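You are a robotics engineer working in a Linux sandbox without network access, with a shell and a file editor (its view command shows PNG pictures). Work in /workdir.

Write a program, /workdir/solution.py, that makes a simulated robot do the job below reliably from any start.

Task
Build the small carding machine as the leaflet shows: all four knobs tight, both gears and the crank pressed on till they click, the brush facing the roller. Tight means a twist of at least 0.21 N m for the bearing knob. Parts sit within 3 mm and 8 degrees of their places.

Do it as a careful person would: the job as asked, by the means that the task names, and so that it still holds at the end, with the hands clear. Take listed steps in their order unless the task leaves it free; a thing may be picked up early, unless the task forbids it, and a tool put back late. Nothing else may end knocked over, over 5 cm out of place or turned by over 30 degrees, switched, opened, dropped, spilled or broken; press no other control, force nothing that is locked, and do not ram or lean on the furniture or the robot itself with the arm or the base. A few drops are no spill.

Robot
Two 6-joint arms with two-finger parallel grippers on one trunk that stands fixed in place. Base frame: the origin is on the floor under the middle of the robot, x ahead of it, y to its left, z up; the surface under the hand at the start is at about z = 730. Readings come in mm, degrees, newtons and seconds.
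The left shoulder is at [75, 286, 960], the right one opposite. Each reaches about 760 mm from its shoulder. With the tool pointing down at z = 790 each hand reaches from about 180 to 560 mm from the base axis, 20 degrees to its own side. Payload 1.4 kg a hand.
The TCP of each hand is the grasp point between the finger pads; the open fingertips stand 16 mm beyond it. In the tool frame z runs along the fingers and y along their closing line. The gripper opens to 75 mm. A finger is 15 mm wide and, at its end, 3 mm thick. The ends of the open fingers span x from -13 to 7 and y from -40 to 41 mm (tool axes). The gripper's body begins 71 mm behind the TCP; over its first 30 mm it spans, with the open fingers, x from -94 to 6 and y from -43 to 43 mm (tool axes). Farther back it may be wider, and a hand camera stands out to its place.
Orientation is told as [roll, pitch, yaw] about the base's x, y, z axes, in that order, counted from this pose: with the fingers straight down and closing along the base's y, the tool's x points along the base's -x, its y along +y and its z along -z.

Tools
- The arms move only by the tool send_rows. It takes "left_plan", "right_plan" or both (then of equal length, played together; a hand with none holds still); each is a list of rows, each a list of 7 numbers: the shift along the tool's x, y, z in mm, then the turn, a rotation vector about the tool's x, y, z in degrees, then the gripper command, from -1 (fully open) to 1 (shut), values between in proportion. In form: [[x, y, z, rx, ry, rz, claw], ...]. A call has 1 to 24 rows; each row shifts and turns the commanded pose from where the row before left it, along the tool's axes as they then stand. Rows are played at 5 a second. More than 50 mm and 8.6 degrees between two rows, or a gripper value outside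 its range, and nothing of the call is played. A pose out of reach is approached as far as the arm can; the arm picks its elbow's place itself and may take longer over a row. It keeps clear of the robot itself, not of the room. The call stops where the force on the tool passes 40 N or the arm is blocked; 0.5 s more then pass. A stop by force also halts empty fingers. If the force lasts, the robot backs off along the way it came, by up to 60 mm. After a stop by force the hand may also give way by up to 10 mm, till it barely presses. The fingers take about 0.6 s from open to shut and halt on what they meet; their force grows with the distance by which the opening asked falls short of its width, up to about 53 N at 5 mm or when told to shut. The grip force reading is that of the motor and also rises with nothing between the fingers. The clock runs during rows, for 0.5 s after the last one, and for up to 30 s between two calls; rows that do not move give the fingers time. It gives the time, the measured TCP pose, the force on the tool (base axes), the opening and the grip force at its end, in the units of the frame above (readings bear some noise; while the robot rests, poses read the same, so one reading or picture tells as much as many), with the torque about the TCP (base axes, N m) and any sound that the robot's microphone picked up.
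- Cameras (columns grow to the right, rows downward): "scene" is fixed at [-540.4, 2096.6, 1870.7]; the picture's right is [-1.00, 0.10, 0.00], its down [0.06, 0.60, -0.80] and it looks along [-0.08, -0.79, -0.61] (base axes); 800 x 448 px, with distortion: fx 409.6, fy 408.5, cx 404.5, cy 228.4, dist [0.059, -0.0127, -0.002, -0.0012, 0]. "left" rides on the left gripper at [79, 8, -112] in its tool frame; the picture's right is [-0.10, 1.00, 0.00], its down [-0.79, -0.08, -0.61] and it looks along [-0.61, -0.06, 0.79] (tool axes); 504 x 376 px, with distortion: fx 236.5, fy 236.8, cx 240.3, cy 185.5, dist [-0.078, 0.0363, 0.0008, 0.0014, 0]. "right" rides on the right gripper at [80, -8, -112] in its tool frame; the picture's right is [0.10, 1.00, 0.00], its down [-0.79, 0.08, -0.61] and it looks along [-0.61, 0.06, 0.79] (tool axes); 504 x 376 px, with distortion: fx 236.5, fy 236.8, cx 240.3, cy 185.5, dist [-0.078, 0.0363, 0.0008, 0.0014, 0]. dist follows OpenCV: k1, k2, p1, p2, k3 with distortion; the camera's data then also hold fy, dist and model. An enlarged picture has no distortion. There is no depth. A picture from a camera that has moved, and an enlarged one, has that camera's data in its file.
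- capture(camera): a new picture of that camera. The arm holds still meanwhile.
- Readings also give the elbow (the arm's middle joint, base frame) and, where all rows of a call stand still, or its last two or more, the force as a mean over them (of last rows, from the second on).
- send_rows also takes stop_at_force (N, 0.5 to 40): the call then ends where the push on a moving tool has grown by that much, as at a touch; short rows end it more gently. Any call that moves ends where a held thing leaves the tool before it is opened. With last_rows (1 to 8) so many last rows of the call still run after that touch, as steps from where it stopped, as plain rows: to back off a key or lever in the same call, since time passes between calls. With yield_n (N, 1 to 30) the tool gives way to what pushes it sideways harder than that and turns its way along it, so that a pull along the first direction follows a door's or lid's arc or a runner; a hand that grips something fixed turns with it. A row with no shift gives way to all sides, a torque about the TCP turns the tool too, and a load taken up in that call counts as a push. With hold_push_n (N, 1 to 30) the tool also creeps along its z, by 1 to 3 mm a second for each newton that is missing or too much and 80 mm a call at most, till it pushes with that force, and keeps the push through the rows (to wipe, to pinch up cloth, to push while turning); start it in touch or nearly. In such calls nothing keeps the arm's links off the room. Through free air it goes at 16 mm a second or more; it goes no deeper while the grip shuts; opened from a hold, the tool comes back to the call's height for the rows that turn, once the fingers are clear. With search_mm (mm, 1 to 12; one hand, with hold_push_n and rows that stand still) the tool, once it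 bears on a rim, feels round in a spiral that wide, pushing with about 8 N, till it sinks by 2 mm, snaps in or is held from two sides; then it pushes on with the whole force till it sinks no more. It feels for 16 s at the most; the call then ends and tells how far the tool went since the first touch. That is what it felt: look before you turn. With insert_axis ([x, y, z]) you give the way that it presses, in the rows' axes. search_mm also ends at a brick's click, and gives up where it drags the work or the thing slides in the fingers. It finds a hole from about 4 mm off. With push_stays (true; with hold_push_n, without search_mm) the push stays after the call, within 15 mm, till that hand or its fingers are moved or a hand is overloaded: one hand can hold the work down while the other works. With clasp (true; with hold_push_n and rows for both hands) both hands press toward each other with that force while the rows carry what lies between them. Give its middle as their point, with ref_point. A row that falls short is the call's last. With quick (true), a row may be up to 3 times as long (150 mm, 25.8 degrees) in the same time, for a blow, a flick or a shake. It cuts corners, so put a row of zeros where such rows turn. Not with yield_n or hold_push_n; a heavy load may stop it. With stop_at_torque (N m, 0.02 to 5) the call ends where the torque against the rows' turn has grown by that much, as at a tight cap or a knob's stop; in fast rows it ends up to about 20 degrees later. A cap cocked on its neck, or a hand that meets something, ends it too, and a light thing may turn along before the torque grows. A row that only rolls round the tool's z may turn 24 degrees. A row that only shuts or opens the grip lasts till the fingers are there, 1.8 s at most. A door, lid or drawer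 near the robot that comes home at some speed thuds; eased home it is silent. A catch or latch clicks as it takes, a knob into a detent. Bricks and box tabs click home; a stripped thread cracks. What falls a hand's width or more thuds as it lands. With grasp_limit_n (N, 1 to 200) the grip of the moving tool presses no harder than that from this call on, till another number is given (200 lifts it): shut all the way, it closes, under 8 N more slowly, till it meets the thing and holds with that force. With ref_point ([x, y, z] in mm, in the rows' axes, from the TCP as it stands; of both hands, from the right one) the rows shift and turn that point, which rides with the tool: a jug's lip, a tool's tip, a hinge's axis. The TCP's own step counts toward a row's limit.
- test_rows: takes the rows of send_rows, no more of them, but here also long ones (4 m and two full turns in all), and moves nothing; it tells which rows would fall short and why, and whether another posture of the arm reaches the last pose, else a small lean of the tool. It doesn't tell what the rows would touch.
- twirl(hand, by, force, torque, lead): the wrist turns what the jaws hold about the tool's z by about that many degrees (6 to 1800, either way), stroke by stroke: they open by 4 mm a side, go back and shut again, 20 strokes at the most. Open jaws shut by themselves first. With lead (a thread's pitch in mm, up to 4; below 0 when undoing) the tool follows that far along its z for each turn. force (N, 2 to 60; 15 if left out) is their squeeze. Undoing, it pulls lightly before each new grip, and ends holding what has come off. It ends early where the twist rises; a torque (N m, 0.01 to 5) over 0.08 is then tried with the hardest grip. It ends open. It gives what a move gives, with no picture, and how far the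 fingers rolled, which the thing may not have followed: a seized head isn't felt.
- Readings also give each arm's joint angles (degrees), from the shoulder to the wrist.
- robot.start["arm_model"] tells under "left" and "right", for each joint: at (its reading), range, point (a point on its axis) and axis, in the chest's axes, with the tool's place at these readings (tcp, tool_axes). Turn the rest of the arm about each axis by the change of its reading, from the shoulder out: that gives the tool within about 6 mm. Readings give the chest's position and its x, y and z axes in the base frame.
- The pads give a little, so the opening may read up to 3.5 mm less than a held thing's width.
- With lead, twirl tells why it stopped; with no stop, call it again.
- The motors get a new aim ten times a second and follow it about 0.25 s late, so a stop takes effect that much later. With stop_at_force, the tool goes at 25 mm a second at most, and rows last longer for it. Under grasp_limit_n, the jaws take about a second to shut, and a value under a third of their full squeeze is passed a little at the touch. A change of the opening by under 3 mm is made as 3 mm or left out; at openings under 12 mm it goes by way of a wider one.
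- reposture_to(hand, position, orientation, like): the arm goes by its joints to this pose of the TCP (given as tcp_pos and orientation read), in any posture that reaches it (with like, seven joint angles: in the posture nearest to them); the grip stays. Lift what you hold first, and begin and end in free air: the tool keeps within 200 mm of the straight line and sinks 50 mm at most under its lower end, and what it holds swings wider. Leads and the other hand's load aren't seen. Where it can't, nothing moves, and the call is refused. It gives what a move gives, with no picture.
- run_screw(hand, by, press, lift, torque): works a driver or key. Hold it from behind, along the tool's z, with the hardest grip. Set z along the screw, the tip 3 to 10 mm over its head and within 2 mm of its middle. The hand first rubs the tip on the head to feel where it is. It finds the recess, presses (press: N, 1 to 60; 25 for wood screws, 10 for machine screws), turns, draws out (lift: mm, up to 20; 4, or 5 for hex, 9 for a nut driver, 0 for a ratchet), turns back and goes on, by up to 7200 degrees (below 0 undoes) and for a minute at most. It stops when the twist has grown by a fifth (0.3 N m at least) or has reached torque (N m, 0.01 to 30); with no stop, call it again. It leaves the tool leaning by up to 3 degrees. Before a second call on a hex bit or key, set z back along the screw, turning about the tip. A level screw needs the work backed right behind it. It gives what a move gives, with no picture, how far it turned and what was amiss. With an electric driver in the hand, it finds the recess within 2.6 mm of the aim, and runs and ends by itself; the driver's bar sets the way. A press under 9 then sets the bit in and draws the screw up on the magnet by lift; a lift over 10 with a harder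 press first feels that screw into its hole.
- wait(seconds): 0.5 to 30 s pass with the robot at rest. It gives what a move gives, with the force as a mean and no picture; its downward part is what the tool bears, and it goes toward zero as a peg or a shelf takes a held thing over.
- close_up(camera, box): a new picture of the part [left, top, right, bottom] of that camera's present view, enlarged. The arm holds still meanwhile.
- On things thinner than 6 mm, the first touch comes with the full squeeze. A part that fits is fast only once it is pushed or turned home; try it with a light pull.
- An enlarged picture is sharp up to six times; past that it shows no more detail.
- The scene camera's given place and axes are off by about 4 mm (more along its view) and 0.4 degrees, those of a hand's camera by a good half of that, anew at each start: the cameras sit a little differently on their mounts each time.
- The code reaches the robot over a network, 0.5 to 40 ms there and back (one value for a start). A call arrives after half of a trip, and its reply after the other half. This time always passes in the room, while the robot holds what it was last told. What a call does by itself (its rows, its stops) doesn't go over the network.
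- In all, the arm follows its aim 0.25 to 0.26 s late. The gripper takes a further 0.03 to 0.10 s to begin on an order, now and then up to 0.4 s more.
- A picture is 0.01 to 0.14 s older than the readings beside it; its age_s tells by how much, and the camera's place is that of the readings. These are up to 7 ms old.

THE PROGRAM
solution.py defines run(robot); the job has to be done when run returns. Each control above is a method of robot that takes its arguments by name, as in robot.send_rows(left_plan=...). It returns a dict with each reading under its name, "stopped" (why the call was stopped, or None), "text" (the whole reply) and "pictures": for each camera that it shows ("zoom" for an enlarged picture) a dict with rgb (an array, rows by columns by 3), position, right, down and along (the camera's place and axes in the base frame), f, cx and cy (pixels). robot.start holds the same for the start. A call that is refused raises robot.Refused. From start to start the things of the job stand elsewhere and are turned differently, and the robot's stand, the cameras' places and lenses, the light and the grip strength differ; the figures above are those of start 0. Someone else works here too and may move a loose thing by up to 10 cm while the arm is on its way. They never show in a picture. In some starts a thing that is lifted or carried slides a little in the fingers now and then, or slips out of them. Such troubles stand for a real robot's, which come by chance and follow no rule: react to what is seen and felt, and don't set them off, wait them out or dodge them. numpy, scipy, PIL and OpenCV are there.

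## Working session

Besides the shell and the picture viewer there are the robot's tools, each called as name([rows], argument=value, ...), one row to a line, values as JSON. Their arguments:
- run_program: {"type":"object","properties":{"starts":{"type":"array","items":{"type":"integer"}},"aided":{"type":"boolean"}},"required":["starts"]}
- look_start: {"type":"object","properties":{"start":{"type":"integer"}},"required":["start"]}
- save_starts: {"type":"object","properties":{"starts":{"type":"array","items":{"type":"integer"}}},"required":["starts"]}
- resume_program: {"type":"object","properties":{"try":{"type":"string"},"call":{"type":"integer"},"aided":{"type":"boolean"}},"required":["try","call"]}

Start 0 reads:
time_s: 0.0
left_tcp_pos: [265.0, 64.5, 1005.8]
left_orientation: [-0.2, 0.0, -0.1]
left_ft_force: [-0.2, 0.4, 0.4]
left_moment: [0.02, -0.02, 0.01]
left_width: 74.9
left_finger_force: 0.0
left_joint angles: [43.3, 15.9, 0.0, 80.5, 83.5, 89.8, 43.3]
left_elbow: [126.9, 237.1, 1213.9]
right_tcp_pos: [322.6, -224.7, 1012.0]
right_orientation: [-0.1, 0.8, -0.1]
right_ft_force: [1.0, 0.1, -0.1]
right_moment: [-0.01, -0.04, -0.01]
right_width: 74.9
right_finger_force: 0.0
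right_joint angles: [13.7, 10.7, 0.0, 85.8, 84.4, 89.9, 13.8]
right_elbow: [126.9, -284.1, 1219.0]
chest position: [0.0, -0.1, 960.1]
chest axes: [[1.0, 0.0, 0.0], [0.0, 1.0, 0.0], [0.0, 0.0, 1.0]]
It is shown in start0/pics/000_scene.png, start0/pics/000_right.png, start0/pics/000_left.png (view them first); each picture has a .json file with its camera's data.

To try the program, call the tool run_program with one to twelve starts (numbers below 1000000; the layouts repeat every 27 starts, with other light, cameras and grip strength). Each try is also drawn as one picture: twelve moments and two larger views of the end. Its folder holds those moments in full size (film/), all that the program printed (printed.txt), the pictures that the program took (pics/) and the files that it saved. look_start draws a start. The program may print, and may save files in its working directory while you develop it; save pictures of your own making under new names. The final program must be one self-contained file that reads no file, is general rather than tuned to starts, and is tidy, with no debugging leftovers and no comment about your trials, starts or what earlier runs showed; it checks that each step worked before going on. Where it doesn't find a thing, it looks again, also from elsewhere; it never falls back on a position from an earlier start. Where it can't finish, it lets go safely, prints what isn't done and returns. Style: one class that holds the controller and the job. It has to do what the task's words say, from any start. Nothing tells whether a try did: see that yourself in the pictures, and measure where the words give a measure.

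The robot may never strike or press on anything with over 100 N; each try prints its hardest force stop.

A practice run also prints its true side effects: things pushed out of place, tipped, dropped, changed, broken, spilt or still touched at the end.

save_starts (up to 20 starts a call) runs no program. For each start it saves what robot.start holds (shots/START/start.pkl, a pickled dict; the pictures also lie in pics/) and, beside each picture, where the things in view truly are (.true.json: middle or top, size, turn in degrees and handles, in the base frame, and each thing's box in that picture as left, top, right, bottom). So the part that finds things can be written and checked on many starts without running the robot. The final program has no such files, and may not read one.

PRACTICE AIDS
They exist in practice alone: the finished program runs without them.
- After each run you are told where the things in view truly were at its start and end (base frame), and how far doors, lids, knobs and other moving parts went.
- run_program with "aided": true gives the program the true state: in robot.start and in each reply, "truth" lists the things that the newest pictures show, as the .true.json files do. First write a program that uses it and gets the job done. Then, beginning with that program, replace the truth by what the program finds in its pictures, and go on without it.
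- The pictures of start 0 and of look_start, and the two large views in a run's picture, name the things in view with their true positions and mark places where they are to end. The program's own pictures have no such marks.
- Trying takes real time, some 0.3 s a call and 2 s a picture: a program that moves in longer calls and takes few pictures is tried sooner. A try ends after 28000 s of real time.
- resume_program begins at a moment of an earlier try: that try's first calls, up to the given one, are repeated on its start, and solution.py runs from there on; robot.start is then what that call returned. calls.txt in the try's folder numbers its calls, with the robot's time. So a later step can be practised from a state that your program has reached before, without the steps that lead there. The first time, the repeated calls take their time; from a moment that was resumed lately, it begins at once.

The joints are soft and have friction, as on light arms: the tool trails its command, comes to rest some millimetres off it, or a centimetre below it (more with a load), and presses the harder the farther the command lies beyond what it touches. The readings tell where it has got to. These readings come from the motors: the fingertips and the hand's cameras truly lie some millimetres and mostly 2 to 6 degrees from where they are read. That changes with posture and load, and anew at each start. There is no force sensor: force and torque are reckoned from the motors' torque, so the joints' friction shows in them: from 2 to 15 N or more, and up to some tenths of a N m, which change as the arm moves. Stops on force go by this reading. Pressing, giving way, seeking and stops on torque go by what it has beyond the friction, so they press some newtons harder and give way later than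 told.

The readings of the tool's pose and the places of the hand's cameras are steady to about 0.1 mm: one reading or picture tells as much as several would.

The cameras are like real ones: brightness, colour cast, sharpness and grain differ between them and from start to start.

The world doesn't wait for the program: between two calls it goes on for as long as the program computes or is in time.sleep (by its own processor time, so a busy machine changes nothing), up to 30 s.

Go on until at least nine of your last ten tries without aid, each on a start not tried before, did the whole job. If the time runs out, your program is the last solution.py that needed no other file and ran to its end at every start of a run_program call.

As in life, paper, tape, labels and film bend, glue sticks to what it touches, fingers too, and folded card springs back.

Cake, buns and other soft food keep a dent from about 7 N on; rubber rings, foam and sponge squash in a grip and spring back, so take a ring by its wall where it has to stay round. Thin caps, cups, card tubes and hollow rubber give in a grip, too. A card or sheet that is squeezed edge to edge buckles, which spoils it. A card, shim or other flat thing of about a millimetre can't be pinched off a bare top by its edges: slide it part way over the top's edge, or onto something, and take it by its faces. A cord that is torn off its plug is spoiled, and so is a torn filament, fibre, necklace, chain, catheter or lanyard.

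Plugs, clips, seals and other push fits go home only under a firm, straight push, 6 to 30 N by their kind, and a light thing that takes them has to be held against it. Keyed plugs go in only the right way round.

```bash
cd /workdir; ls -laR . | head -60; cat start0/pics/*.json; nproc; free -g; python3 -c "import numpy, scipy, cv2, PIL; print(numpy.__version__, scipy.__version__, cv2.__version__, PIL.__version__)"; python3 --version
```

```text
.:
total 16
drwxr-xr-x  4 agent agent 4096 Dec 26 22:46 .
drwxr-xr-x 22 root  root  4096 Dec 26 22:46 ..
drwxr-xr-x  2 agent agent 4096 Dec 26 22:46 pics
drwxr-xr-x  3 agent agent 4096 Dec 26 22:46 start0

./pics:
total 8
drwxr-xr-x 2 agent agent 4096 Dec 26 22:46 .
drwxr-xr-x 4 agent agent 4096 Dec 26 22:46 ..

./start0:
total 12
drwxr-xr-x 3 agent agent 4096 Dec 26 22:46 .
drwxr-xr-x 4 agent agent 4096 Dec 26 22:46 ..
drwxr-xr-x 2 agent agent 4096 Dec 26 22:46 pics

./start0/pics:
total 1088
drwxr-xr-x 2 agent agent   4096 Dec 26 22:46 .
drwxr-xr-x 3 agent agent   4096 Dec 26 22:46 ..
-rw-r--r-- 1 agent agent    274 Jan  1  1970 000_left.json
-rw-r--r-- 1 agent agent 243612 Jan  1  1970 000_left.png
-rw-r--r-- 1 agent agent    273 Jan  1  1970 000_right.json
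-rw-r--r-- 1 agent agent 287538 Jan  1  1970 000_right.png
-rw-r--r-- 1 agent agent    275 Jan  1  1970 000_scene.json
-rw-r--r-- 1 agent agent 553650 Jan  1  1970 000_scene.png
{"position": [185.4, 73.0, 1117.9], "right": [0.0987, 0.9951, -0.0021], "down": [0.7874, -0.0768, 0.6117], "along": [0.6086, -0.0619, -0.7911], "f": 236.5, "cx": 240.3, "cy": 185.5, "fy": 236.8, "dist": [-0.078, 0.0363, 0.0008, 0.0014, 0], "model": "radial", "age_s": 0.019}{"position": [245.0, -232.7, 1125.8], "right": [-0.0959, 0.9954, 0.0012], "down": [0.7957, 0.0759, 0.601], "along": [0.5981, 0.0585, -0.7992], "f": 236.5, "cx": 240.3, "cy": 185.5, "fy": 236.8, "dist": [-0.078, 0.0363, 0.0008, 0.0014, 0], "model": "radial", "age_s": 0.045}{"position": [-540.4, 2096.6, 1870.7], "right": [-0.9953, 0.0964, 0.0], "down": [0.0584, 0.6028, -0.7957], "along": [-0.0767, -0.792, -0.6057], "f": 409.6, "cx": 404.5, "cy": 228.4, "fy": 408.5, "dist": [0.059, -0.0127, -0.002, -0.0012, 0], "model": "radial", "age_s": 0.082}2
               total        used        free      shared  buff/cache   available
Mem:               3           0           3           0           0           3
Swap:              0           0           0
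2.3.5 1.16.1 4.12.0 12.3.0
Python 3.13.15
```

View /workdir/start0/pics/000_scene.png

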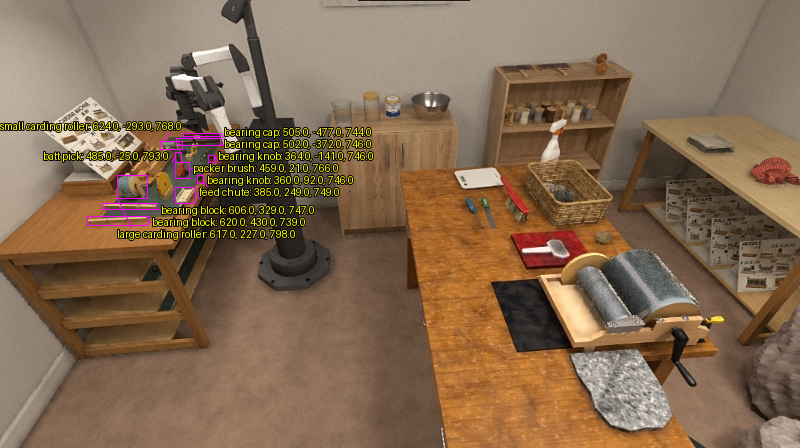

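View /workdir/start0/pics/000_right.png

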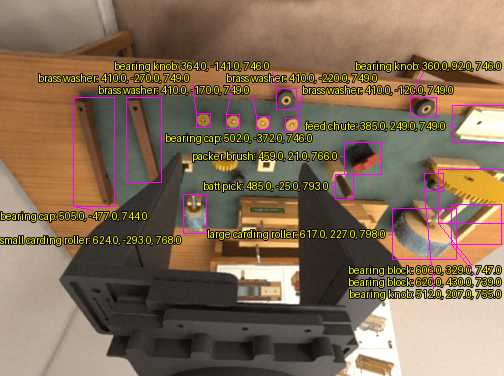

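View /workdir/start0/pics/000_left.png

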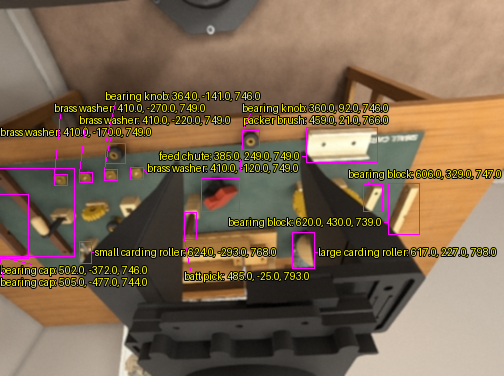

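save_starts(starts=[0,1,2,3,4,5,6,7,8,9,10,11,12,13,14,15,16,17,18,19])

```text
shots/0: start.pkl, pics/000_scene.true.json, pics/000_right.true.json, pics/000_left.true.json
shots/1: start.pkl, pics/000_scene.true.json, pics/000_right.true.json, pics/000_left.true.json
shots/2: start.pkl, pics/000_scene.true.json, pics/000_right.true.json, pics/000_left.true.json
shots/3: start.pkl, pics/000_scene.true.json, pics/000_right.true.json, pics/000_left.true.json
shots/4: start.pkl, pics/000_scene.true.json, pics/000_right.true.json, pics/000_left.true.json
shots/5: start.pkl, pics/000_scene.true.json, pics/000_right.true.json, pics/000_left.true.json
shots/6: start.pkl, pics/000_scene.true.json, pics/000_right.true.json, pics/000_left.true.json
shots/7: start.pkl, pics/000_scene.true.json, pics/000_right.true.json, pics/000_left.true.json
shots/8: start.pkl, pics/000_scene.true.json, pics/000_right.true.json, pics/000_left.true.json
shots/9: start.pkl, pics/000_scene.true.json, pics/000_right.true.json, pics/000_left.true.json
shots/10: start.pkl, pics/000_scene.true.json, pics/000_right.true.json, pics/000_left.true.json
shots/11: start.pkl, pics/000_scene.true.json, pics/000_right.true.json, pics/000_left.true.json
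shots/12: start.pkl, pics/000_scene.true.json, pics/000_right.true.json, pics/000_left.true.json
shots/13: start.pkl, pics/000_scene.true.json, pics/000_right.true.json, pics/000_left.true.json
shots/14: start.pkl, pics/000_scene.true.json, pics/000_right.true.json, pics/000_left.true.json
shots/15: start.pkl, pics/000_scene.true.json, pics/000_right.true.json, pics/000_left.true.json
shots/16: start.pkl, pics/000_scene.true.json, pics/000_right.true.json, pics/000_left.true.json
shots/17: start.pkl, pics/000_scene.true.json, pics/000_right.true.json, pics/000_left.true.json
shots/18: start.pkl, pics/000_scene.true.json, pics/000_right.true.json, pics/000_left.true.json
shots/19: start.pkl, pics/000_scene.true.json, pics/000_right.true.json, pics/000_left.true.json
```

look_start(start=1)

```text
time_s: 0.0
left_tcp_pos: [293.7, 158.0, 976.1]
left_orientation: [-0.6, -0.1, -0.1]
left_ft_force: [0.0, -0.2, -0.3]
left_moment: [-0.01, 0.03, 0.01]
left_width: 75.0
left_finger_force: 0.1
left_joint angles: [26.9, 8.3, 0.0, 96.5, 74.8, 89.5, 26.8]
left_elbow: [111.9, 273.9, 1220.8]
right_tcp_pos: [264.6, -67.6, 975.5]
right_orientation: [-0.2, -0.1, 0.1]
right_ft_force: [0.2, -0.1, -0.8]
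right_moment: [0.01, 0.02, 0.02]
right_width: 75.0
right_finger_force: 0.0
right_joint angles: [43.2, 15.0, 0.0, 88.5, 76.5, 90.2, 43.1]
right_elbow: [124.1, -239.1, 1214.9]
chest position: [-0.1, 0.2, 959.9]
chest axes: [[1.0, 0.0, 0.0], [0.0, 1.0, 0.0], [0.0, 0.0, 1.0]]
pictures: runs/002_start1/pics/000_scene.png, runs/002_start1/pics/000_right.png, runs/002_start1/pics/000_left.png
```

```bash
cd /workdir; ls -R shots/0 runs; cat shots/0/pics/000_scene.true.json; echo; echo; cat shots/0/pics/000_right.true.json; echo; echo; cat shots/0/pics/000_left.true.json; python3 -c "
import pickle
s=pickle.load(open('shots/0/start.pkl','rb'))
for k,v in s.items():
    if k=='pictures':
        for c,p in v.items():
            print(c,{kk:(vv if kk!='rgb' else vv.shape) for kk,vv in p.items()})
    else: print(k,':',v)
"
```

```text
runs:
002_start1

runs/002_start1:
pics

runs/002_start1/pics:
000_left.json
000_left.png
000_right.json
000_right.png
000_scene.json
000_scene.png

shots/0:
pics
start.pkl

shots/0/pics:
000_left.json
000_left.png
000_left.true.json
000_right.json
000_right.png
000_right.true.json
000_scene.json
000_scene.png
000_scene.true.json
{"time_s": 0.0, "things": [{"name": "feed chute", "centre": [385.0, 249.0, 749.0], "size": [112.0, 52.0, 20.0], "yaw": -92.0, "tilt": 0, "foot_top_z": [739.0, 759.0], "box": [175, 187, 195, 203]}, {"name": "bearing block", "centre": [606.0, 329.0, 747.0], "size": [242.0, 18.0, 16.0], "yaw": -8.0, "tilt": 0, "foot_top_z": [739.0, 755.0], "box": [102, 203, 157, 209]}, {"name": "bearing cap", "centre": [502.0, -372.0, 746.0], "size": [242.0, 18.0, 14.0], "yaw": 3.0, "tilt": 0, "foot_top_z": [739.0, 753.0], "box": [176, 138, 220, 145]}, {"name": "brass washer", "centre": [410.0, -120.0, 749.0], "size": [22.0, 22.0, 4.0], "yaw":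 -90.0, "tilt": 0, "foot_top_z": [747.0, 751.0]}, {"name": "brass washer", "centre": [410.0, -170.0, 749.0], "size": [22.0, 22.0, 4.0], "yaw": -90.0, "tilt": 0, "foot_top_z": [747.0, 751.0]}, {"name": "bearing block", "centre": [620.0, 430.0, 739.0], "size": [242.0, 18.0, 16.0], "yaw": 0.0, "tilt": 90, "foot_top_z": [730.0, 748.0], "box": [87, 216, 148, 225]}, {"name": "bearing cap", "centre": [505.0, -477.0, 744.0], "size": [242.0, 18.0, 14.0], "yaw": 173.0, "tilt": 18, "foot_top_z": [730.0, 758.0], "box": [183, 133, 220, 136]}, {"name": "brass washer", "centre": [410.0, -220.0, 749.0], "size": [22.0, 22.0, 4.0], "yaw": -90.0, "tilt": 0, "foot_top_z": [747.0, 751.0]}, {"name": "brass washer", "centre": [410.0, -270.0, 749.0], "size": [22.0, 22.0, 4.0], "yaw": -90.0, "tilt": 0, "foot_top_z": [747.0, 751.0]}, {"name": "large carding roller", "centre": [617.0, 227.0, 798.0], "size": [109.0, 109.0, 130.0], "yaw": -90.0, "tilt": 90, "foot_top_z": [735.0, 861.0], "box": [117, 175, 147, 198]}, {"name": "small carding roller", "centre": [624.0, -293.0, 768.0], "size": [49.0, 49.0, 117.0], "yaw": -90.0, "tilt": 90, "foot_top_z": [739.0, 796.0], "box": [160, 141, 182, 149]}, {"name": "packer brush", "centre": [459.0, 21.0, 766.0], "size": [39.0, 48.0, 76.0], "yaw": 46.0, "tilt": 140, "foot_top_z": [724.0, 808.0], "box": [175, 162, 189, 178]}, {"name": "batt pick", "centre": [485.0, -25.0, 793.0], "size": [15.0, 15.0, 104.0], "yaw": -90.0, "tilt": 0, "foot_top_z": [741.0, 845.0], "box": [175, 152, 181, 162]}, {"name": "bearing knob", "centre": [512.0, 207.0, 755.0], "size": [28.0, 28.0, 33.0], "yaw": -162.0, "tilt": 0, "foot_top_z": [739.0, 772.0]}, {"name": "bearing knob", "centre": [360.0, 92.0, 746.0], "size": [28.0, 28.0, 33.0], "yaw": 125.0, "tilt": 0, "foot_top_z": [730.0, 763.0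], "box": [197, 175, 203, 183]}, {"name": "bearing knob", "centre": [364.0, -141.0, 746.0], "size": [28.0, 28.0, 33.0], "yaw": 175.0, "tilt": 0, "foot_top_z": [730.0, 763.0], "box": [208, 155, 214, 162]}]}

{"time_s": 0.0, "things": [{"name": "feed chute", "centre": [385.0, 249.0, 749.0], "size": [112.0, 52.0, 20.0], "yaw": -92.0, "tilt": 0, "foot_top_z": [739.0, 759.0], "box": [452, 105, 508, 142]}, {"name": "bearing block", "centre": [606.0, 329.0, 747.0], "size": [242.0, 18.0, 16.0], "yaw": -8.0, "tilt": 0, "foot_top_z": [739.0, 755.0], "box": [438, 169, 505, 223]}, {"name": "bearing cap", "centre": [502.0, -372.0, 746.0], "size": [242.0, 18.0, 14.0], "yaw": 3.0, "tilt": 0, "foot_top_z": [739.0, 753.0], "box": [126, 97, 161, 182]}, {"name": "brass washer", "centre": [410.0, -120.0, 749.0], "size": [22.0, 22.0, 4.0], "yaw": -90.0, "tilt": 0, "foot_top_z": [747.0, 751.0], "box": [285, 118, 298, 131]}, {"name": "brass washer", "centre": [410.0, -170.0, 749.0], "size": [22.0, 22.0, 4.0], "yaw": -90.0, "tilt": 0, "foot_top_z": [747.0, 751.0], "box": [256, 116, 269, 129]}, {"name": "bearing block", "centre": [620.0, 430.0, 739.0], "size": [242.0, 18.0, 16.0], "yaw": 0.0, "tilt": 90, "foot_top_z": [730.0, 748.0], "box": [451, 204, 501, 244]}, {"name": "bearing cap", "centre": [505.0, -477.0, 744.0], "size": [242.0, 18.0, 14.0], "yaw": 173.0, "tilt": 18, "foot_top_z": [730.0, 758.0], "box": [73, 97, 114, 206]}, {"name": "brass washer", "centre": [410.0, -220.0, 749.0], "size": [22.0, 22.0, 4.0], "yaw": -90.0, "tilt": 0, "foot_top_z": [747.0, 751.0], "box": [226, 114, 239, 128]}, {"name": "brass washer", "centre": [410.0, -270.0, 749.0], "size": [22.0, 22.0, 4.0], "yaw": -90.0, "tilt": 0, "foot_top_z": [747.0, 751.0], "box": [196, 113, 210, 127]}, {"name": "large carding roller",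 "centre": [617.0, 227.0, 798.0], "size": [109.0, 109.0, 130.0], "yaw": -90.0, "tilt": 90, "foot_top_z": [735.0, 861.0], "box": [392, 208, 456, 259]}, {"name": "small carding roller", "centre": [624.0, -293.0, 768.0], "size": [49.0, 49.0, 117.0], "yaw": -90.0, "tilt": 90, "foot_top_z": [739.0, 796.0], "box": [183, 194, 206, 233]}, {"name": "packer brush", "centre": [459.0, 21.0, 766.0], "size": [39.0, 48.0, 76.0], "yaw": 46.0, "tilt": 140, "foot_top_z": [724.0, 808.0], "box": [344, 142, 381, 174]}, {"name": "batt pick", "centre": [485.0, -25.0, 793.0], "size": [15.0, 15.0, 104.0], "yaw": -90.0, "tilt": 0, "foot_top_z": [741.0, 845.0], "box": [335, 174, 353, 199]}, {"name": "bearing knob", "centre": [512.0, 207.0, 755.0], "size": [28.0, 28.0, 33.0], "yaw": -162.0, "tilt": 0, "foot_top_z": [739.0, 772.0], "box": [424, 173, 443, 191]}, {"name": "bearing knob", "centre": [360.0, 92.0, 746.0], "size": [28.0, 28.0, 33.0], "yaw": 125.0, "tilt": 0, "foot_top_z": [730.0, 763.0], "box": [410, 97, 436, 117]}, {"name": "bearing knob", "centre": [364.0, -141.0, 746.0], "size": [28.0, 28.0, 33.0], "yaw": 175.0, "tilt": 0, "foot_top_z": [730.0, 763.0], "box": [276, 88, 296, 109]}]}

{"time_s": 0.0, "things": [{"name": "feed chute", "centre": [385.0, 249.0, 749.0], "size": [112.0, 52.0, 20.0], "yaw": -92.0, "tilt": 0, "foot_top_z": [739.0, 759.0], "box": [306, 127, 377, 162]}, {"name": "bearing block", "centre": [606.0, 329.0, 747.0], "size": [242.0, 18.0, 16.0], "yaw": -8.0, "tilt": 0, "foot_top_z": [739.0, 755.0], "box": [363, 184, 382, 211]}, {"name": "bearing cap", "centre": [502.0, -372.0, 746.0], "size": [242.0, 18.0, 14.0], "yaw": 3.0, "tilt": 0, "foot_top_z": [739.0, 753.0], "box": [-11, 168, 74, 256]}, {"name": "brass washer", "centre": [410.0, -120.0, 749.0], "size": [22.0, 22.0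, 4.0], "yaw": -90.0, "tilt": 0, "foot_top_z": [747.0, 751.0], "box": [130, 167, 143, 179]}, {"name": "brass washer", "centre": [410.0, -170.0, 749.0], "size": [22.0, 22.0, 4.0], "yaw": -90.0, "tilt": 0, "foot_top_z": [747.0, 751.0], "box": [104, 169, 117, 180]}, {"name": "bearing block", "centre": [620.0, 430.0, 739.0], "size": [242.0, 18.0, 16.0], "yaw": 0.0, "tilt": 90, "foot_top_z": [730.0, 748.0], "box": [388, 183, 419, 234]}, {"name": "bearing cap", "centre": [505.0, -477.0, 744.0], "size": [242.0, 18.0, 14.0], "yaw": 173.0, "tilt": 18, "foot_top_z": [730.0, 758.0], "box": [-24, 194, 28, 258]}, {"name": "brass washer", "centre": [410.0, -220.0, 749.0], "size": [22.0, 22.0, 4.0], "yaw": -90.0, "tilt": 0, "foot_top_z": [747.0, 751.0], "box": [79, 172, 92, 182]}, {"name": "brass washer", "centre": [410.0, -270.0, 749.0], "size": [22.0, 22.0, 4.0], "yaw": -90.0, "tilt": 0, "foot_top_z": [747.0, 751.0], "box": [54, 174, 67, 185]}, {"name": "large carding roller", "centre": [617.0, 227.0, 798.0], "size": [109.0, 109.0, 130.0], "yaw": -90.0, "tilt": 90, "foot_top_z": [735.0, 861.0], "box": [292, 232, 314, 268]}, {"name": "small carding roller", "centre": [624.0, -293.0, 768.0], "size": [49.0, 49.0, 117.0], "yaw": -90.0, "tilt": 90, "foot_top_z": [739.0, 796.0], "box": [79, 241, 91, 263]}, {"name": "packer brush", "centre": [459.0, 21.0, 766.0], "size": [39.0, 48.0, 76.0], "yaw": 46.0, "tilt": 140, "foot_top_z": [724.0, 808.0], "box": [201, 178, 239, 211]}, {"name": "batt pick", "centre": [485.0, -25.0, 793.0], "size": [15.0, 15.0, 104.0], "yaw": -90.0, "tilt": 0, "foot_top_z": [741.0, 845.0], "box": [184, 212, 196, 239]}, {"name": "bearing knob", "centre": [512.0, 207.0, 755.0], "size": [28.0, 28.0, 33.0], "yaw": -162.0, "tilt": 0, "foot_top_z": [739.0, 772.0]}, {"name":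 "bearing knob", "centre": [360.0, 92.0, 746.0], "size": [28.0, 28.0, 33.0], "yaw": 125.0, "tilt": 0, "foot_top_z": [730.0, 763.0], "box": [242, 130, 259, 149]}, {"name": "bearing knob", "centre": [364.0, -141.0, 746.0], "size": [28.0, 28.0, 33.0], "yaw": 175.0, "tilt": 0, "foot_top_z": [730.0, 763.0], "box": [105, 143, 125, 163]}]}stopped : None
text : time_s: 0.0
left_tcp_pos: [265.0, 64.5, 1005.8]
left_orientation: [-0.2, 0.0, -0.1]
left_ft_force: [-0.2, 0.4, 0.4]
left_moment: [0.02, -0.02, 0.01]
left_width: 74.9
left_finger_force: 0.0
left_joint angles: [43.3, 15.9, 0.0, 80.5, 83.5, 89.8, 43.3]
left_elbow: [126.9, 237.1, 1213.9]
right_tcp_pos: [322.6, -224.7, 1012.0]
right_orientation: [-0.1, 0.8, -0.1]
right_ft_force: [1.0, 0.1, -0.1]
right_moment: [-0.01, -0.04, -0.01]
right_width: 74.9
right_finger_force: 0.0
right_joint angles: [13.7, 10.7, 0.0, 85.8, 84.4, 89.9, 13.8]
right_elbow: [126.9, -284.1, 1219.0]
chest position: [0.0, -0.1, 960.1]
chest axes: [[1.0, 0.0, 0.0], [0.0, 1.0, 0.0], [0.0, 0.0, 1.0]]
time_s : 0.0
left_tcp_pos : [265.0, 64.5, 1005.8]
left_orientation : [-0.2, 0.0, -0.1]
left_ft_force : [-0.2, 0.4, 0.4]
left_moment : [0.02, -0.02, 0.01]
left_width : 74.9
left_finger_force : 0.0
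left_joint angles : [43.3, 15.9, 0.0, 80.5, 83.5, 89.8, 43.3]
left_elbow : [126.9, 237.1, 1213.9]
right_tcp_pos : [322.6, -224.7, 1012.0]
right_orientation : [-0.1, 0.8, -0.1]
right_ft_force : [1.0, 0.1, -0.1]
right_moment : [-0.01, -0.04, -0.01]
right_width : 74.9
right_finger_force : 0.0
right_joint angles : [13.7, 10.7, 0.0, 85.8, 84.4, 89.9, 13.8]
right_elbow : [126.9, -284.1, 1219.0]
chest position : [0.0, -0.1, 960.1]
chest axes : [[1.0, 0.0, 0.0], [0.0, 1.0, 0.0], [0.0, 0.0, 1.0]]
scene {'position': array([-540.4, 2096.6, 1870.7]), 'right': array([-0.9953,  0.0964,  0.    ]), 'down': array([ 0.0584,  0.6028, -0.7957]), 'along': array([-0.0767, -0.792 , -0.6057]), 'f': 409.6, 'cx': 404.5, 'cy': 228.4, 'fy': 408.5, 'dist': array([ 0.059 , -0.0127, -0.002 , -0.0012,  0.    ]), 'model': 'radial', 'age_s': 0.082, 'rgb': (448, 800, 3)}
right {'position': array([ 245. , -232.7, 1125.8]), 'right': array([-0.0959,  0.9954,  0.0012]), 'down': array([0.7957, 0.0759, 0.601 ]), 'along': array([ 0.5981,  0.0585, -0.7992]), 'f': 236.5, 'cx': 240.3, 'cy': 185.5, 'fy': 236.8, 'dist': array([-0.078 ,  0.0363,  0.0008,  0.0014,  0.    ]), 'model': 'radial', 'age_s': 0.045, 'rgb': (376, 504, 3)}
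left {'position': array([ 185.4,   73. , 1117.9]), 'right': array([ 0.0987,  0.9951, -0.0021]), 'down': array([ 0.7874, -0.0768,  0.6117]), 'along': array([ 0.6086, -0.0619, -0.7911]), 'f': 236.5, 'cx': 240.3, 'cy': 185.5, 'fy': 236.8, 'dist': array([-0.078 ,  0.0363,  0.0008,  0.0014,  0.    ]), 'model': 'radial', 'age_s': 0.019, 'rgb': (376, 504, 3)}
arm_model : {'left': {'at': [43.32, 15.88, 0.0, 80.54, 83.49, 89.84, 43.26], 'range': [[-148.0, 173.0], [-88.0, 118.0], [0.0, 0.0], [2.0, 175.0], [-88.0, 88.0], [2.0, 178.0], [-118.0, 118.0]], 'point': [[60.0, 300.0, -40.9], [74.5, 286.3, 0.0], [74.5, 286.3, 0.0], [127.1, 236.7, 253.9], [309.1, 65.0, 286.2], [337.9, 37.9, 212.2], [309.2, 64.9, 176.9]], 'axis': [[0.0, 0.0, -1.0], [0.6861, 0.7275, 0.0], [0.0, 0.0, 0.0], [0.6861, 0.7275, 0.0], [0.6861, 0.7275, 0.0], [0.7275, -0.6861, 0.0016], [0.0007, 0.0031, 1.0]], 'slides': [False, False, False, False, False, False, False], 'tcp': [265.1, 64.5, 45.9], 'tool_axes': [[-1.0, 0.0011, 0.0007], [0.0011, 1.0, -0.0031], [-0.0007, -0.0031, -1.0]]}, 'right': {'at': [13.71, 10.65, 0.0, 85.78, 84.36, 89.87, 13.8], 'range': [[-148.0, 173.0], [-88.0, 118.0], [0.0, 0.0], [2.0, 175.0], [-88.0, 88.0], [2.0, 178.0], [-118.0, 118.0]], 'point': [[60.0, -300.0, -40.9], [79.4, -295.2, 0.0], [79.4, -295.2, 0.0], [126.8, -283.7, 259.5], [369.9, -224.4, 291.6], [407.3, -215.3, 217.1], [368.4, -224.7, 182.3]], 'axis': [[0.0, 0.0, 1.0], [-0.2371, 0.9715, 0.0], [0.0, 0.0, 0.0], [-0.2371, 0.9715, 0.0], [-0.2371, 0.9715, 0.0], [-0.9714, -0.2371, 0.0139], [-0.0141, -0.001, -0.9999]], 'slides': [False, False, False, False, False, False, False], 'tcp': [322.6, -224.7, 52.0], 'tool_axes': [[-0.9999, 0.0015, 0.0141], [0.0015, 1.0, -0.001], [-0.0141, -0.001, -0.9999]]}}
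```

View /workdir/runs/002_start1/pics/000_scene.png

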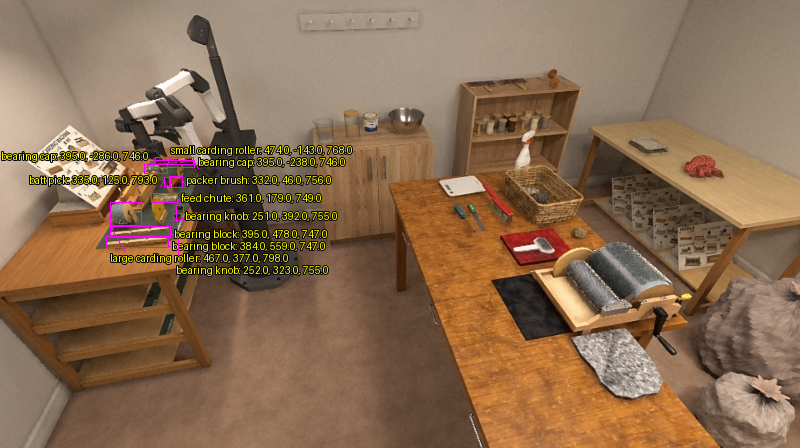

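```bash
cd /workdir; cat > tab.py <<'E'
import json,glob,pickle,sys
for s in range(int(sys.argv[1]),int(sys.argv[2])):
    seen={}
    for c in ['scene','left','right']:
        for t in json.load(open(f'shots/{s}/pics/000_{c}.true.json'))['things']:
            seen[(t['name'],tuple(t['centre']))]=t
    st=pickle.load(open(f'shots/{s}/start.pkl','rb'))
    print('== start',s,st['left_tcp_pos'],st['right_tcp_pos'])
    for k in sorted(seen):
        t=seen[k]
        print('   ',t['name'],t['centre'],t['size'],t['yaw'],t['tilt'],t['foot_top_z'], {a:b for a,b in t.items() if a not in ('name','centre','size','yaw','tilt','foot_top_z','box')} or '')
E
python3 tab.py 0 6
```

```text
== start 0 [265.0, 64.5, 1005.8] [322.6, -224.7, 1012.0]
    batt pick [485.0, -25.0, 793.0] [15.0, 15.0, 104.0] -90.0 0 [741.0, 845.0] 
    bearing block [606.0, 329.0, 747.0] [242.0, 18.0, 16.0] -8.0 0 [739.0, 755.0] 
    bearing block [620.0, 430.0, 739.0] [242.0, 18.0, 16.0] 0.0 90 [730.0, 748.0] 
    bearing cap [502.0, -372.0, 746.0] [242.0, 18.0, 14.0] 3.0 0 [739.0, 753.0] 
    bearing cap [505.0, -477.0, 744.0] [242.0, 18.0, 14.0] 173.0 18 [730.0, 758.0] 
    bearing knob [360.0, 92.0, 746.0] [28.0, 28.0, 33.0] 125.0 0 [730.0, 763.0] 
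    bearing knob [364.0, -141.0, 746.0] [28.0, 28.0, 33.0] 175.0 0 [730.0, 763.0] 
    bearing knob [512.0, 207.0, 755.0] [28.0, 28.0, 33.0] -162.0 0 [739.0, 772.0] 
    brass washer [410.0, -270.0, 749.0] [22.0, 22.0, 4.0] -90.0 0 [747.0, 751.0] 
    brass washer [410.0, -220.0, 749.0] [22.0, 22.0, 4.0] -90.0 0 [747.0, 751.0] 
    brass washer [410.0, -170.0, 749.0] [22.0, 22.0, 4.0] -90.0 0 [747.0, 751.0] 
    brass washer [410.0, -120.0, 749.0] [22.0, 22.0, 4.0] -90.0 0 [747.0, 751.0] 
    feed chute [385.0, 249.0, 749.0] [112.0, 52.0, 20.0] -92.0 0 [739.0, 759.0] 
    large carding roller [617.0, 227.0, 798.0] [109.0, 109.0, 130.0] -90.0 90 [735.0, 861.0] 
    packer brush [459.0, 21.0, 766.0] [39.0, 48.0, 76.0] 46.0 140 [724.0, 808.0] 
    small carding roller [624.0, -293.0, 768.0] [49.0, 49.0, 117.0] -90.0 90 [739.0, 796.0] 
== start 1 [293.7, 158.0, 976.1] [264.6, -67.6, 975.5]
    batt pick [335.0, 125.0, 793.0] [15.0, 15.0, 104.0] -90.0 0 [741.0, 845.0] 
    bearing block [384.0, 559.0, 747.0] [242.0, 18.0, 16.0] -2.0 0 [739.0, 755.0] 
    bearing block [395.0, 478.0, 747.0] [242.0, 18.0, 16.0] 0.0 0 [739.0, 755.0] 
    bearing cap [395.0, -286.0, 746.0] [242.0, 18.0, 14.0] 0.0 0 [739.0, 753.0] 
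    bearing cap [395.0, -238.0, 746.0] [242.0, 18.0, 14.0] 0.0 0 [739.0, 753.0] 
    bearing knob [251.0, 392.0, 755.0] [28.0, 28.0, 33.0] 120.0 0 [739.0, 772.0] 
    bearing knob [252.0, 323.0, 755.0] [28.0, 28.0, 33.0] 139.0 0 [739.0, 772.0] 
    bearing knob [395.0, 245.0, 755.0] [28.0, 28.0, 33.0] -97.0 0 [739.0, 772.0] 
    brass washer [260.0, -120.0, 749.0] [22.0, 22.0, 4.0] -90.0 0 [747.0, 751.0] 
    brass washer [260.0, -70.0, 749.0] [22.0, 22.0, 4.0] -90.0 0 [747.0, 751.0] 
    brass washer [260.0, -20.0, 749.0] [22.0, 22.0, 4.0] -90.0 0 [747.0, 751.0] 
    brass washer [260.0, 30.0, 749.0] [22.0, 22.0, 4.0] -90.0 0 [747.0, 751.0] 
    feed chute [361.0, 179.0, 749.0] [112.0, 52.0, 20.0] 0.0 0 [739.0, 759.0] 
    large carding roller [467.0, 377.0, 798.0] [109.0, 109.0, 130.0] -90.0 90 [735.0, 861.0] 
    packer brush [332.0, 46.0, 756.0] [39.0, 48.0, 76.0] 37.0 53 [718.0, 795.0] 
    small carding roller [474.0, -143.0, 768.0] [49.0, 49.0, 117.0] -90.0 90 [739.0, 796.0] 
== start 2 [285.3, 429.3, 1007.4] [339.9, -199.4, 975.7]
    batt pick [485.0, -25.0, 793.0] [15.0, 15.0, 104.0] -90.0 0 [741.0, 845.0] 
    bearing block [458.0, 424.0, 739.0] [242.0, 18.0, 16.0] -3.0 90 [730.0, 748.0] 
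    bearing block [545.0, 328.0, 747.0] [242.0, 18.0, 16.0] 0.0 0 [739.0, 755.0] 
    bearing cap [476.0, -496.0, 739.0] [242.0, 18.0, 14.0] -4.0 90 [730.0, 748.0] 
    bearing cap [633.0, -417.0, 746.0] [242.0, 18.0, 14.0] 1.0 0 [739.0, 753.0] 
    bearing knob [367.0, 150.0, 746.0] [28.0, 28.0, 33.0] -74.0 0 [730.0, 763.0] 
    bearing knob [386.0, 38.0, 755.0] [28.0, 28.0, 33.0] 87.0 0 [739.0, 772.0] 
    bearing knob [419.0, 225.0, 755.0] [28.0, 28.0, 33.0] 32.0 0 [739.0, 772.0] 
    brass washer [410.0, -270.0, 749.0] [22.0, 22.0, 4.0] -90.0 0 [747.0, 751.0] 
    brass washer [410.0, -220.0, 749.0] [22.0, 22.0, 4.0] -90.0 0 [747.0, 751.0] 
    brass washer [410.0, -170.0, 749.0] [22.0, 22.0, 4.0] -90.0 0 [747.0, 751.0] 
    brass washer [410.0, -120.0, 749.0] [22.0, 22.0, 4.0] -90.0 0 [747.0, 751.0] 
    feed chute [499.0, 89.0, 749.0] [112.0, 52.0, 20.0] 73.0 0 [739.0, 759.0] 
    large carding roller [617.0, 227.0, 798.0] [109.0, 109.0, 130.0] -90.0 90 [735.0, 861.0] 
    packer brush [441.0, -130.0, 768.0] [39.0, 48.0, 76.0] -137.0 128 [727.0, 808.0] 
    small carding roller [624.0, -293.0, 768.0] [49.0, 49.0, 117.0] -90.0 90 [739.0, 796.0] 
== start 3 [308.4, 125.2, 976.2] [304.1, -136.4, 975.7]
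    batt pick [335.0, 25.0, 793.0] [15.0, 15.0, 104.0] -90.0 0 [741.0, 845.0] 
    bearing block [371.0, 486.0, 738.0] [242.0, 18.0, 16.0] 0.0 0 [730.0, 746.0] 
    bearing block [516.0, 392.0, 747.0] [242.0, 18.0, 16.0] 7.0 0 [739.0, 755.0] 
    bearing cap [395.0, -338.0, 746.0] [242.0, 18.0, 14.0] 0.0 0 [739.0, 753.0] 
    bearing cap [405.0, -428.0, 744.0] [242.0, 18.0, 14.0] -170.0 14 [730.0, 758.0] 
    bearing knob [227.0, 107.0, 755.0] [28.0, 28.0, 33.0] -114.0 0 [739.0, 772.0] 
    bearing knob [260.0, 276.0, 755.0] [28.0, 28.0, 33.0] -180.0 0 [739.0, 772.0] 
    bearing knob [396.0, 53.0, 755.0] [28.0, 28.0, 33.0] 8.0 0 [739.0, 772.0] 
    brass washer [260.0, -220.0, 749.0] [22.0, 22.0, 4.0] -90.0 0 [747.0, 751.0] 
    brass washer [260.0, -170.0, 749.0] [22.0, 22.0, 4.0] -90.0 0 [747.0, 751.0] 
    brass washer [260.0, -120.0, 749.0] [22.0, 22.0, 4.0] -90.0 0 [747.0, 751.0] 
    brass washer [260.0, -70.0, 749.0] [22.0, 22.0, 4.0] -90.0 0 [747.0, 751.0] 
    feed chute [335.0, 125.0, 749.0] [112.0, 52.0, 20.0] -90.0 0 [739.0, 759.0] 
    large carding roller [467.0, 278.0, 798.0] [109.0, 109.0, 130.0] -90.0 90 [735.0, 861.0] 
    packer brush [362.0, -33.0, 758.0] [39.0, 48.0, 76.0] 78.0 90 [739.0, 778.0] 
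    small carding roller [474.0, -242.0, 768.0] [49.0, 49.0, 117.0] -90.0 90 [739.0, 796.0] 
== start 4 [264.9, 62.9, 976.3] [298.7, -256.8, 1031.4]
    batt pick [335.0, -25.0, 793.0] [15.0, 15.0, 104.0] -90.0 0 [741.0, 845.0] 
    bearing block [310.0, 319.0, 747.0] [242.0, 18.0, 16.0] -2.0 0 [739.0, 755.0] 
    bearing block [330.0, 387.0, 747.0] [242.0, 18.0, 16.0] -178.0 0 [739.0, 755.0] 
    bearing cap [395.0, -388.0, 746.0] [242.0, 18.0, 14.0] 0.0 0 [739.0, 753.0] 
    bearing cap [426.0, -481.0, 745.0] [242.0, 18.0, 14.0] 22.0 8 [730.0, 759.0] 
    bearing knob [215.0, 193.0, 746.0] [28.0, 28.0, 33.0] -34.0 0 [730.0, 763.0] 
    bearing knob [250.0, 2.0, 755.0] [28.0, 28.0, 33.0] 28.0 0 [739.0, 772.0] 
    bearing knob [399.0, -14.0, 755.0] [28.0, 28.0, 33.0] -101.0 0 [739.0, 772.0] 
    brass washer [260.0, -270.0, 749.0] [22.0, 22.0, 4.0] -90.0 0 [747.0, 751.0] 
    brass washer [260.0, -220.0, 749.0] [22.0, 22.0, 4.0] -90.0 0 [747.0, 751.0] 
    brass washer [260.0, -170.0, 749.0] [22.0, 22.0, 4.0] -90.0 0 [747.0, 751.0] 
    brass washer [260.0, -120.0, 749.0] [22.0, 22.0, 4.0] -90.0 0 [747.0, 751.0] 
    feed chute [355.0, 60.0, 749.0] [112.0, 52.0, 20.0] 16.0 0 [739.0, 759.0] 
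    large carding roller [467.0, 227.0, 798.0] [109.0, 109.0, 130.0] -90.0 90 [735.0, 861.0] 
    packer brush [387.0, -256.0, 766.0] [39.0, 48.0, 76.0] -118.0 140 [724.0, 808.0] 
    small carding roller [474.0, -293.0, 768.0] [49.0, 49.0, 117.0] -90.0 90 [739.0, 796.0] 
== start 5 [363.4, 208.8, 975.6] [282.8, -431.2, 973.2]
    batt pick [435.0, 75.0, 793.0] [15.0, 15.0, 104.0] -90.0 0 [741.0, 845.0] 
    bearing block [345.0, 410.0, 747.0] [242.0, 18.0, 16.0] 93.0 0 [739.0, 755.0] 
    bearing block [462.0, 509.0, 747.0] [242.0, 18.0, 16.0] -125.0 0 [739.0, 755.0] 
    bearing cap [495.0, -288.0, 746.0] [242.0, 18.0, 14.0] 0.0 0 [739.0, 753.0] 
    bearing cap [559.0, -323.0, 746.0] [242.0, 18.0, 14.0] 179.0 0 [739.0, 753.0] 
    bearing knob [354.0, 90.0, 755.0] [28.0, 28.0, 33.0] 149.0 0 [739.0, 772.0] 
    bearing knob [362.0, 203.0, 755.0] [28.0, 28.0, 33.0] -139.0 0 [739.0, 772.0] 
    bearing knob [496.0, -98.0, 755.0] [28.0, 28.0, 33.0] 155.0 0 [739.0, 772.0] 
    brass washer [360.0, -170.0, 749.0] [22.0, 22.0, 4.0] -90.0 0 [747.0, 751.0] 
    brass washer [360.0, -120.0, 749.0] [22.0, 22.0, 4.0] -90.0 0 [747.0, 751.0] 
    brass washer [360.0, -70.0, 749.0] [22.0, 22.0, 4.0] -90.0 0 [747.0, 751.0] 
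    brass washer [360.0, -20.0, 749.0] [22.0, 22.0, 4.0] -90.0 0 [747.0, 751.0] 
    feed chute [435.0, 175.0, 749.0] [112.0, 52.0, 20.0] -90.0 0 [739.0, 759.0] 
    large carding roller [567.0, 327.0, 798.0] [109.0, 109.0, 130.0] -90.0 90 [735.0, 861.0] 
    packer brush [491.0, 40.0, 758.0] [39.0, 48.0, 76.0] 6.0 90 [739.0, 778.0] 
    small carding roller [574.0, -193.0, 768.0] [49.0, 49.0, 117.0] -90.0 90 [739.0, 796.0] 
```

save_starts(starts=[20,21,22,23,24,25,26,27,28])

```text
shots/20: start.pkl, pics/000_scene.true.json, pics/000_right.true.json, pics/000_left.true.json
shots/21: start.pkl, pics/000_scene.true.json, pics/000_right.true.json, pics/000_left.true.json
shots/22: start.pkl, pics/000_scene.true.json, pics/000_right.true.json, pics/000_left.true.json
shots/23: start.pkl, pics/000_scene.true.json, pics/000_right.true.json, pics/000_left.true.json
shots/24: start.pkl, pics/000_scene.true.json, pics/000_right.true.json, pics/000_left.true.json
shots/25: start.pkl, pics/000_scene.true.json, pics/000_right.true.json, pics/000_left.true.json
shots/26: start.pkl, pics/000_scene.true.json, pics/000_right.true.json, pics/000_left.true.json
shots/27: start.pkl, pics/000_scene.true.json, pics/000_right.true.json, pics/000_left.true.json
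shots/28: start.pkl, pics/000_scene.true.json, pics/000_right.true.json, pics/000_left.true.json
```

```bash
cd /workdir; cat > solution.py <<'E'
import numpy as np, json
from scipy.spatial.transform import Rotation as Rot
from PIL import Image
R0=np.diag([-1.,1.,-1.])
def ori2R(o): return Rot.from_euler('xyz',o,degrees=True).as_matrix()@R0
def run(robot):
    r=robot.start
    print([a for a in dir(robot) if not a.startswith('_')])
    def move(hand,pos,ori,grip=-1):
        nonlocal r
        p=np.array(r[hand+'_tcp_pos']);R=ori2R(r[hand+'_orientation'])
        Rt=ori2R(ori);rv=Rot.from_matrix(R.T@Rt).as_rotvec(degrees=True)
        d=np.array(pos)-p
        n=int(max(np.linalg.norm(d)/30,np.linalg.norm(rv)/7))+1
        rows=[]
        for i in range(n):
            rows.append(list(R.T@d/n)+list(rv/n)+[grip])
            R=R@Rot.from_rotvec(rv/n,degrees=True).as_matrix()
        r=robot.send_rows(**{hand+'_plan':rows})
        print(hand,pos,ori,'->',r[hand+'_tcp_pos'],r[hand+'_orientation'],r['stopped'],list(r.get('pictures',{})))
    robot.close_up(camera='scene',box=[30,90,170,190])
    robot.close_up(camera='scene',box=[100,130,240,230])
    move('left',[300,300,1000],[0,0,0])
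    print(r['text'])
    move('right',[520,-50,1000],[0,-30,0])
    q=robot.capture(camera='right')
    print(q['text'], q.keys())
    for b in ([126,40,378,228],[126,0,378,188],[170,60,296,154]):
        robot.close_up(camera='right',box=b)
    move('right',[480,-50,950],[0,30,0])
    robot.capture(camera='right')
    move('right',[480,-250,950],[0,30,0])
    robot.capture(camera='right')
    move('left',[480,250,950],[0,30,0])
    robot.capture(camera='left')
E
```

```text
(no output)
```

run_program(starts=[0], aided=true)

```text
start 0: the program ran to its end; ended at 7 s after 14 calls; force stops 0; side effects: none; picture: runs/004_start0/film.png
truly, at the start (base frame, mm): feed chute middle [385.0, 249.0, 749.0], turned -92.0 degrees; bearing block middle [606.0, 329.0, 747.0], turned -8.0 degrees; bearing cap middle [502.0, -372.0, 746.0], turned 3.0 degrees; brass washer middle [410.0, -120.0, 749.0], turned -90.0 degrees; brass washer middle [410.0, -170.0, 749.0], turned -90.0 degrees; bearing block middle [620.0, 430.0, 739.0], turned 0.0 degrees; bearing cap middle [505.0, -477.0, 744.0], turned 173.0 degrees; brass washer middle [410.0, -220.0, 749.0], turned -90.0 degrees; brass washer middle [410.0, -270.0, 749.0], turned -90.0 degrees; large carding roller middle [617.0, 227.0, 798.0], turned -90.0 degrees; small carding roller middle [624.0, -293.0, 768.0], turned -90.0 degrees; packer brush middle [459.0, 21.0, 766.0], turned 46.0 degrees; batt pick middle [485.0, -25.0, 793.0], turned -90.0 degrees; bearing knob middle [512.0, 207.0, 755.0], turned -162.0 degrees; bearing knob middle [360.0, 92.0, 746.0], turned 125.0 degrees; bearing knob middle [364.0, -141.0, 746.0], turned 175.0 degrees
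truly, at the end (base frame, mm): feed chute middle [385.0, 249.0, 749.0], turned -92.0 degrees; bearing block middle [606.0, 329.0, 747.0], turned -8.0 degrees; bearing cap middle [502.0, -372.0, 746.0], turned 3.0 degrees; brass washer middle [410.0, -120.0, 749.0], turned -90.0 degrees; brass washer middle [410.0, -170.0, 749.0], turned -90.0 degrees; bearing block middle [620.0, 430.0, 739.0], turned 0.0 degrees; bearing cap middle [505.0, -477.0, 744.0], turned 173.0 degrees; large carding roller middle [617.0, 227.0, 798.0], turned -90.0 degrees; small carding roller middle [624.0, -293.0, 768.0], turned -90.0 degrees; packer brush middle [459.0, 21.0, 766.0], turned 46.0 degrees; batt pick middle [485.0, -25.0, 793.0], turned -90.0 degrees; bearing knob middle [512.0, 207.0, 755.0], turned -162.0 degrees; bearing knob middle [360.0, 92.0, 746.0], turned 125.0 degrees; bearing knob middle [364.0, -141.0, 746.0], turned 175.0 degrees; bearing knob middle [527.0, -204.0, 755.0], turned -112.0 degrees; large yellow gear middle [475.0, 223.0, 798.0], turned -90.0 degrees
['Refused', 'start']
left [300, 300, 1000] [0, 0, 0] -> [298.9, 301.3, 1000.6] [0.4, 0.1, 0.0] None []
time_s: 2.1
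left_tcp_pos: [298.9, 301.3, 1000.6]
left_orientation: [0.4, 0.1, 0.0]
left_ft_force: [-3.0, -0.5, -3.6]
left_moment: [0.01, -0.05, 0.0]
left_width: 74.9
left_finger_force: 0.1
left_joint angles: [0.0, 2.5, 0.0, 97.4, 80.2, 90.4, 0.0]
left_elbow: [91.0, 300.0, 1224.1]
right_tcp_pos: [322.6, -224.8, 1011.9]
right_orientation: [-0.1, 0.8, -0.1]
right_ft_force: [-0.3, -0.9, -0.5]
right_moment: [-0.02, 0.03, 0.0]
right_width: 74.9
right_finger_force: 0.0
right_joint angles: [13.7, 10.7, 0.0, 85.8, 84.4, 89.9, 13.8]
right_elbow: [126.9, -284.1, 1219.0]
left joints allow a turn about the tool's z of: [120.0, -120.0]
chest position: [0.0, -0.1, 960.1]
chest axes: [[1.0, 0.0, 0.0], [0.0, 1.0, 0.0], [0.0, 0.0, 1.0]]
right [520, -50, 1000] [0, -30, 0] -> [515.4, -52.9, 996.4] [-0.9, -28.6, 0.7] None []
taken dict_keys(['stopped', 'text', 'taken', 'truth', 'pictures'])
right [480, -50, 950] [0, 30, 0] -> [514.2, -51.7, 990.0] [-1.1, -26.1, 1.0] None []
right [480, -250, 950] [0, 30, 0] -> [516.1, -59.8, 992.8] [0.5, -25.1, -0.4] None []
left [480, 250, 950] [0, 30, 0] -> [355.2, 284.7, 984.6] [-0.2, 7.9, -0.1] None []
```

```bash
cd /workdir; ls -R runs/004_start0; cat runs/004_start0/calls.txt
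```

```text
runs/004_start0:
calls.txt
film
film.png
pics
printed.txt
solution.py

runs/004_start0/film:
00_0s.png
01_0s.png
02_0s.png
03_5s.png
04_5s.png
05_5s.png
06_5s.png
07_5s.png
08_5s.png
09_7s.png
10_7s.png
11_7s.png

runs/004_start0/pics:
000_left.json
000_left.png
000_right.json
000_right.png
000_scene.json
000_scene.png
001_zoom.json
001_zoom.png
002_zoom.json
002_zoom.png
005_right.json
005_right.png
006_zoom.json
006_zoom.png
007_zoom.json
007_zoom.png
008_zoom.json
008_zoom.png
011_right.json
011_right.png
013_right.json
013_right.png
015_left.json
015_left.png
1 0.0 s close_up
2 0.0 s close_up
3 2.1 s send_rows
4 4.4 s send_rows
5 4.4 s capture
6 4.5 s close_up
7 4.5 s close_up
8 4.5 s close_up
9 5.2 s send_rows
10 5.2 s capture
11 5.9 s send_rows
12 5.9 s capture
13 7.0 s send_rows
14 7.0 s capture
```

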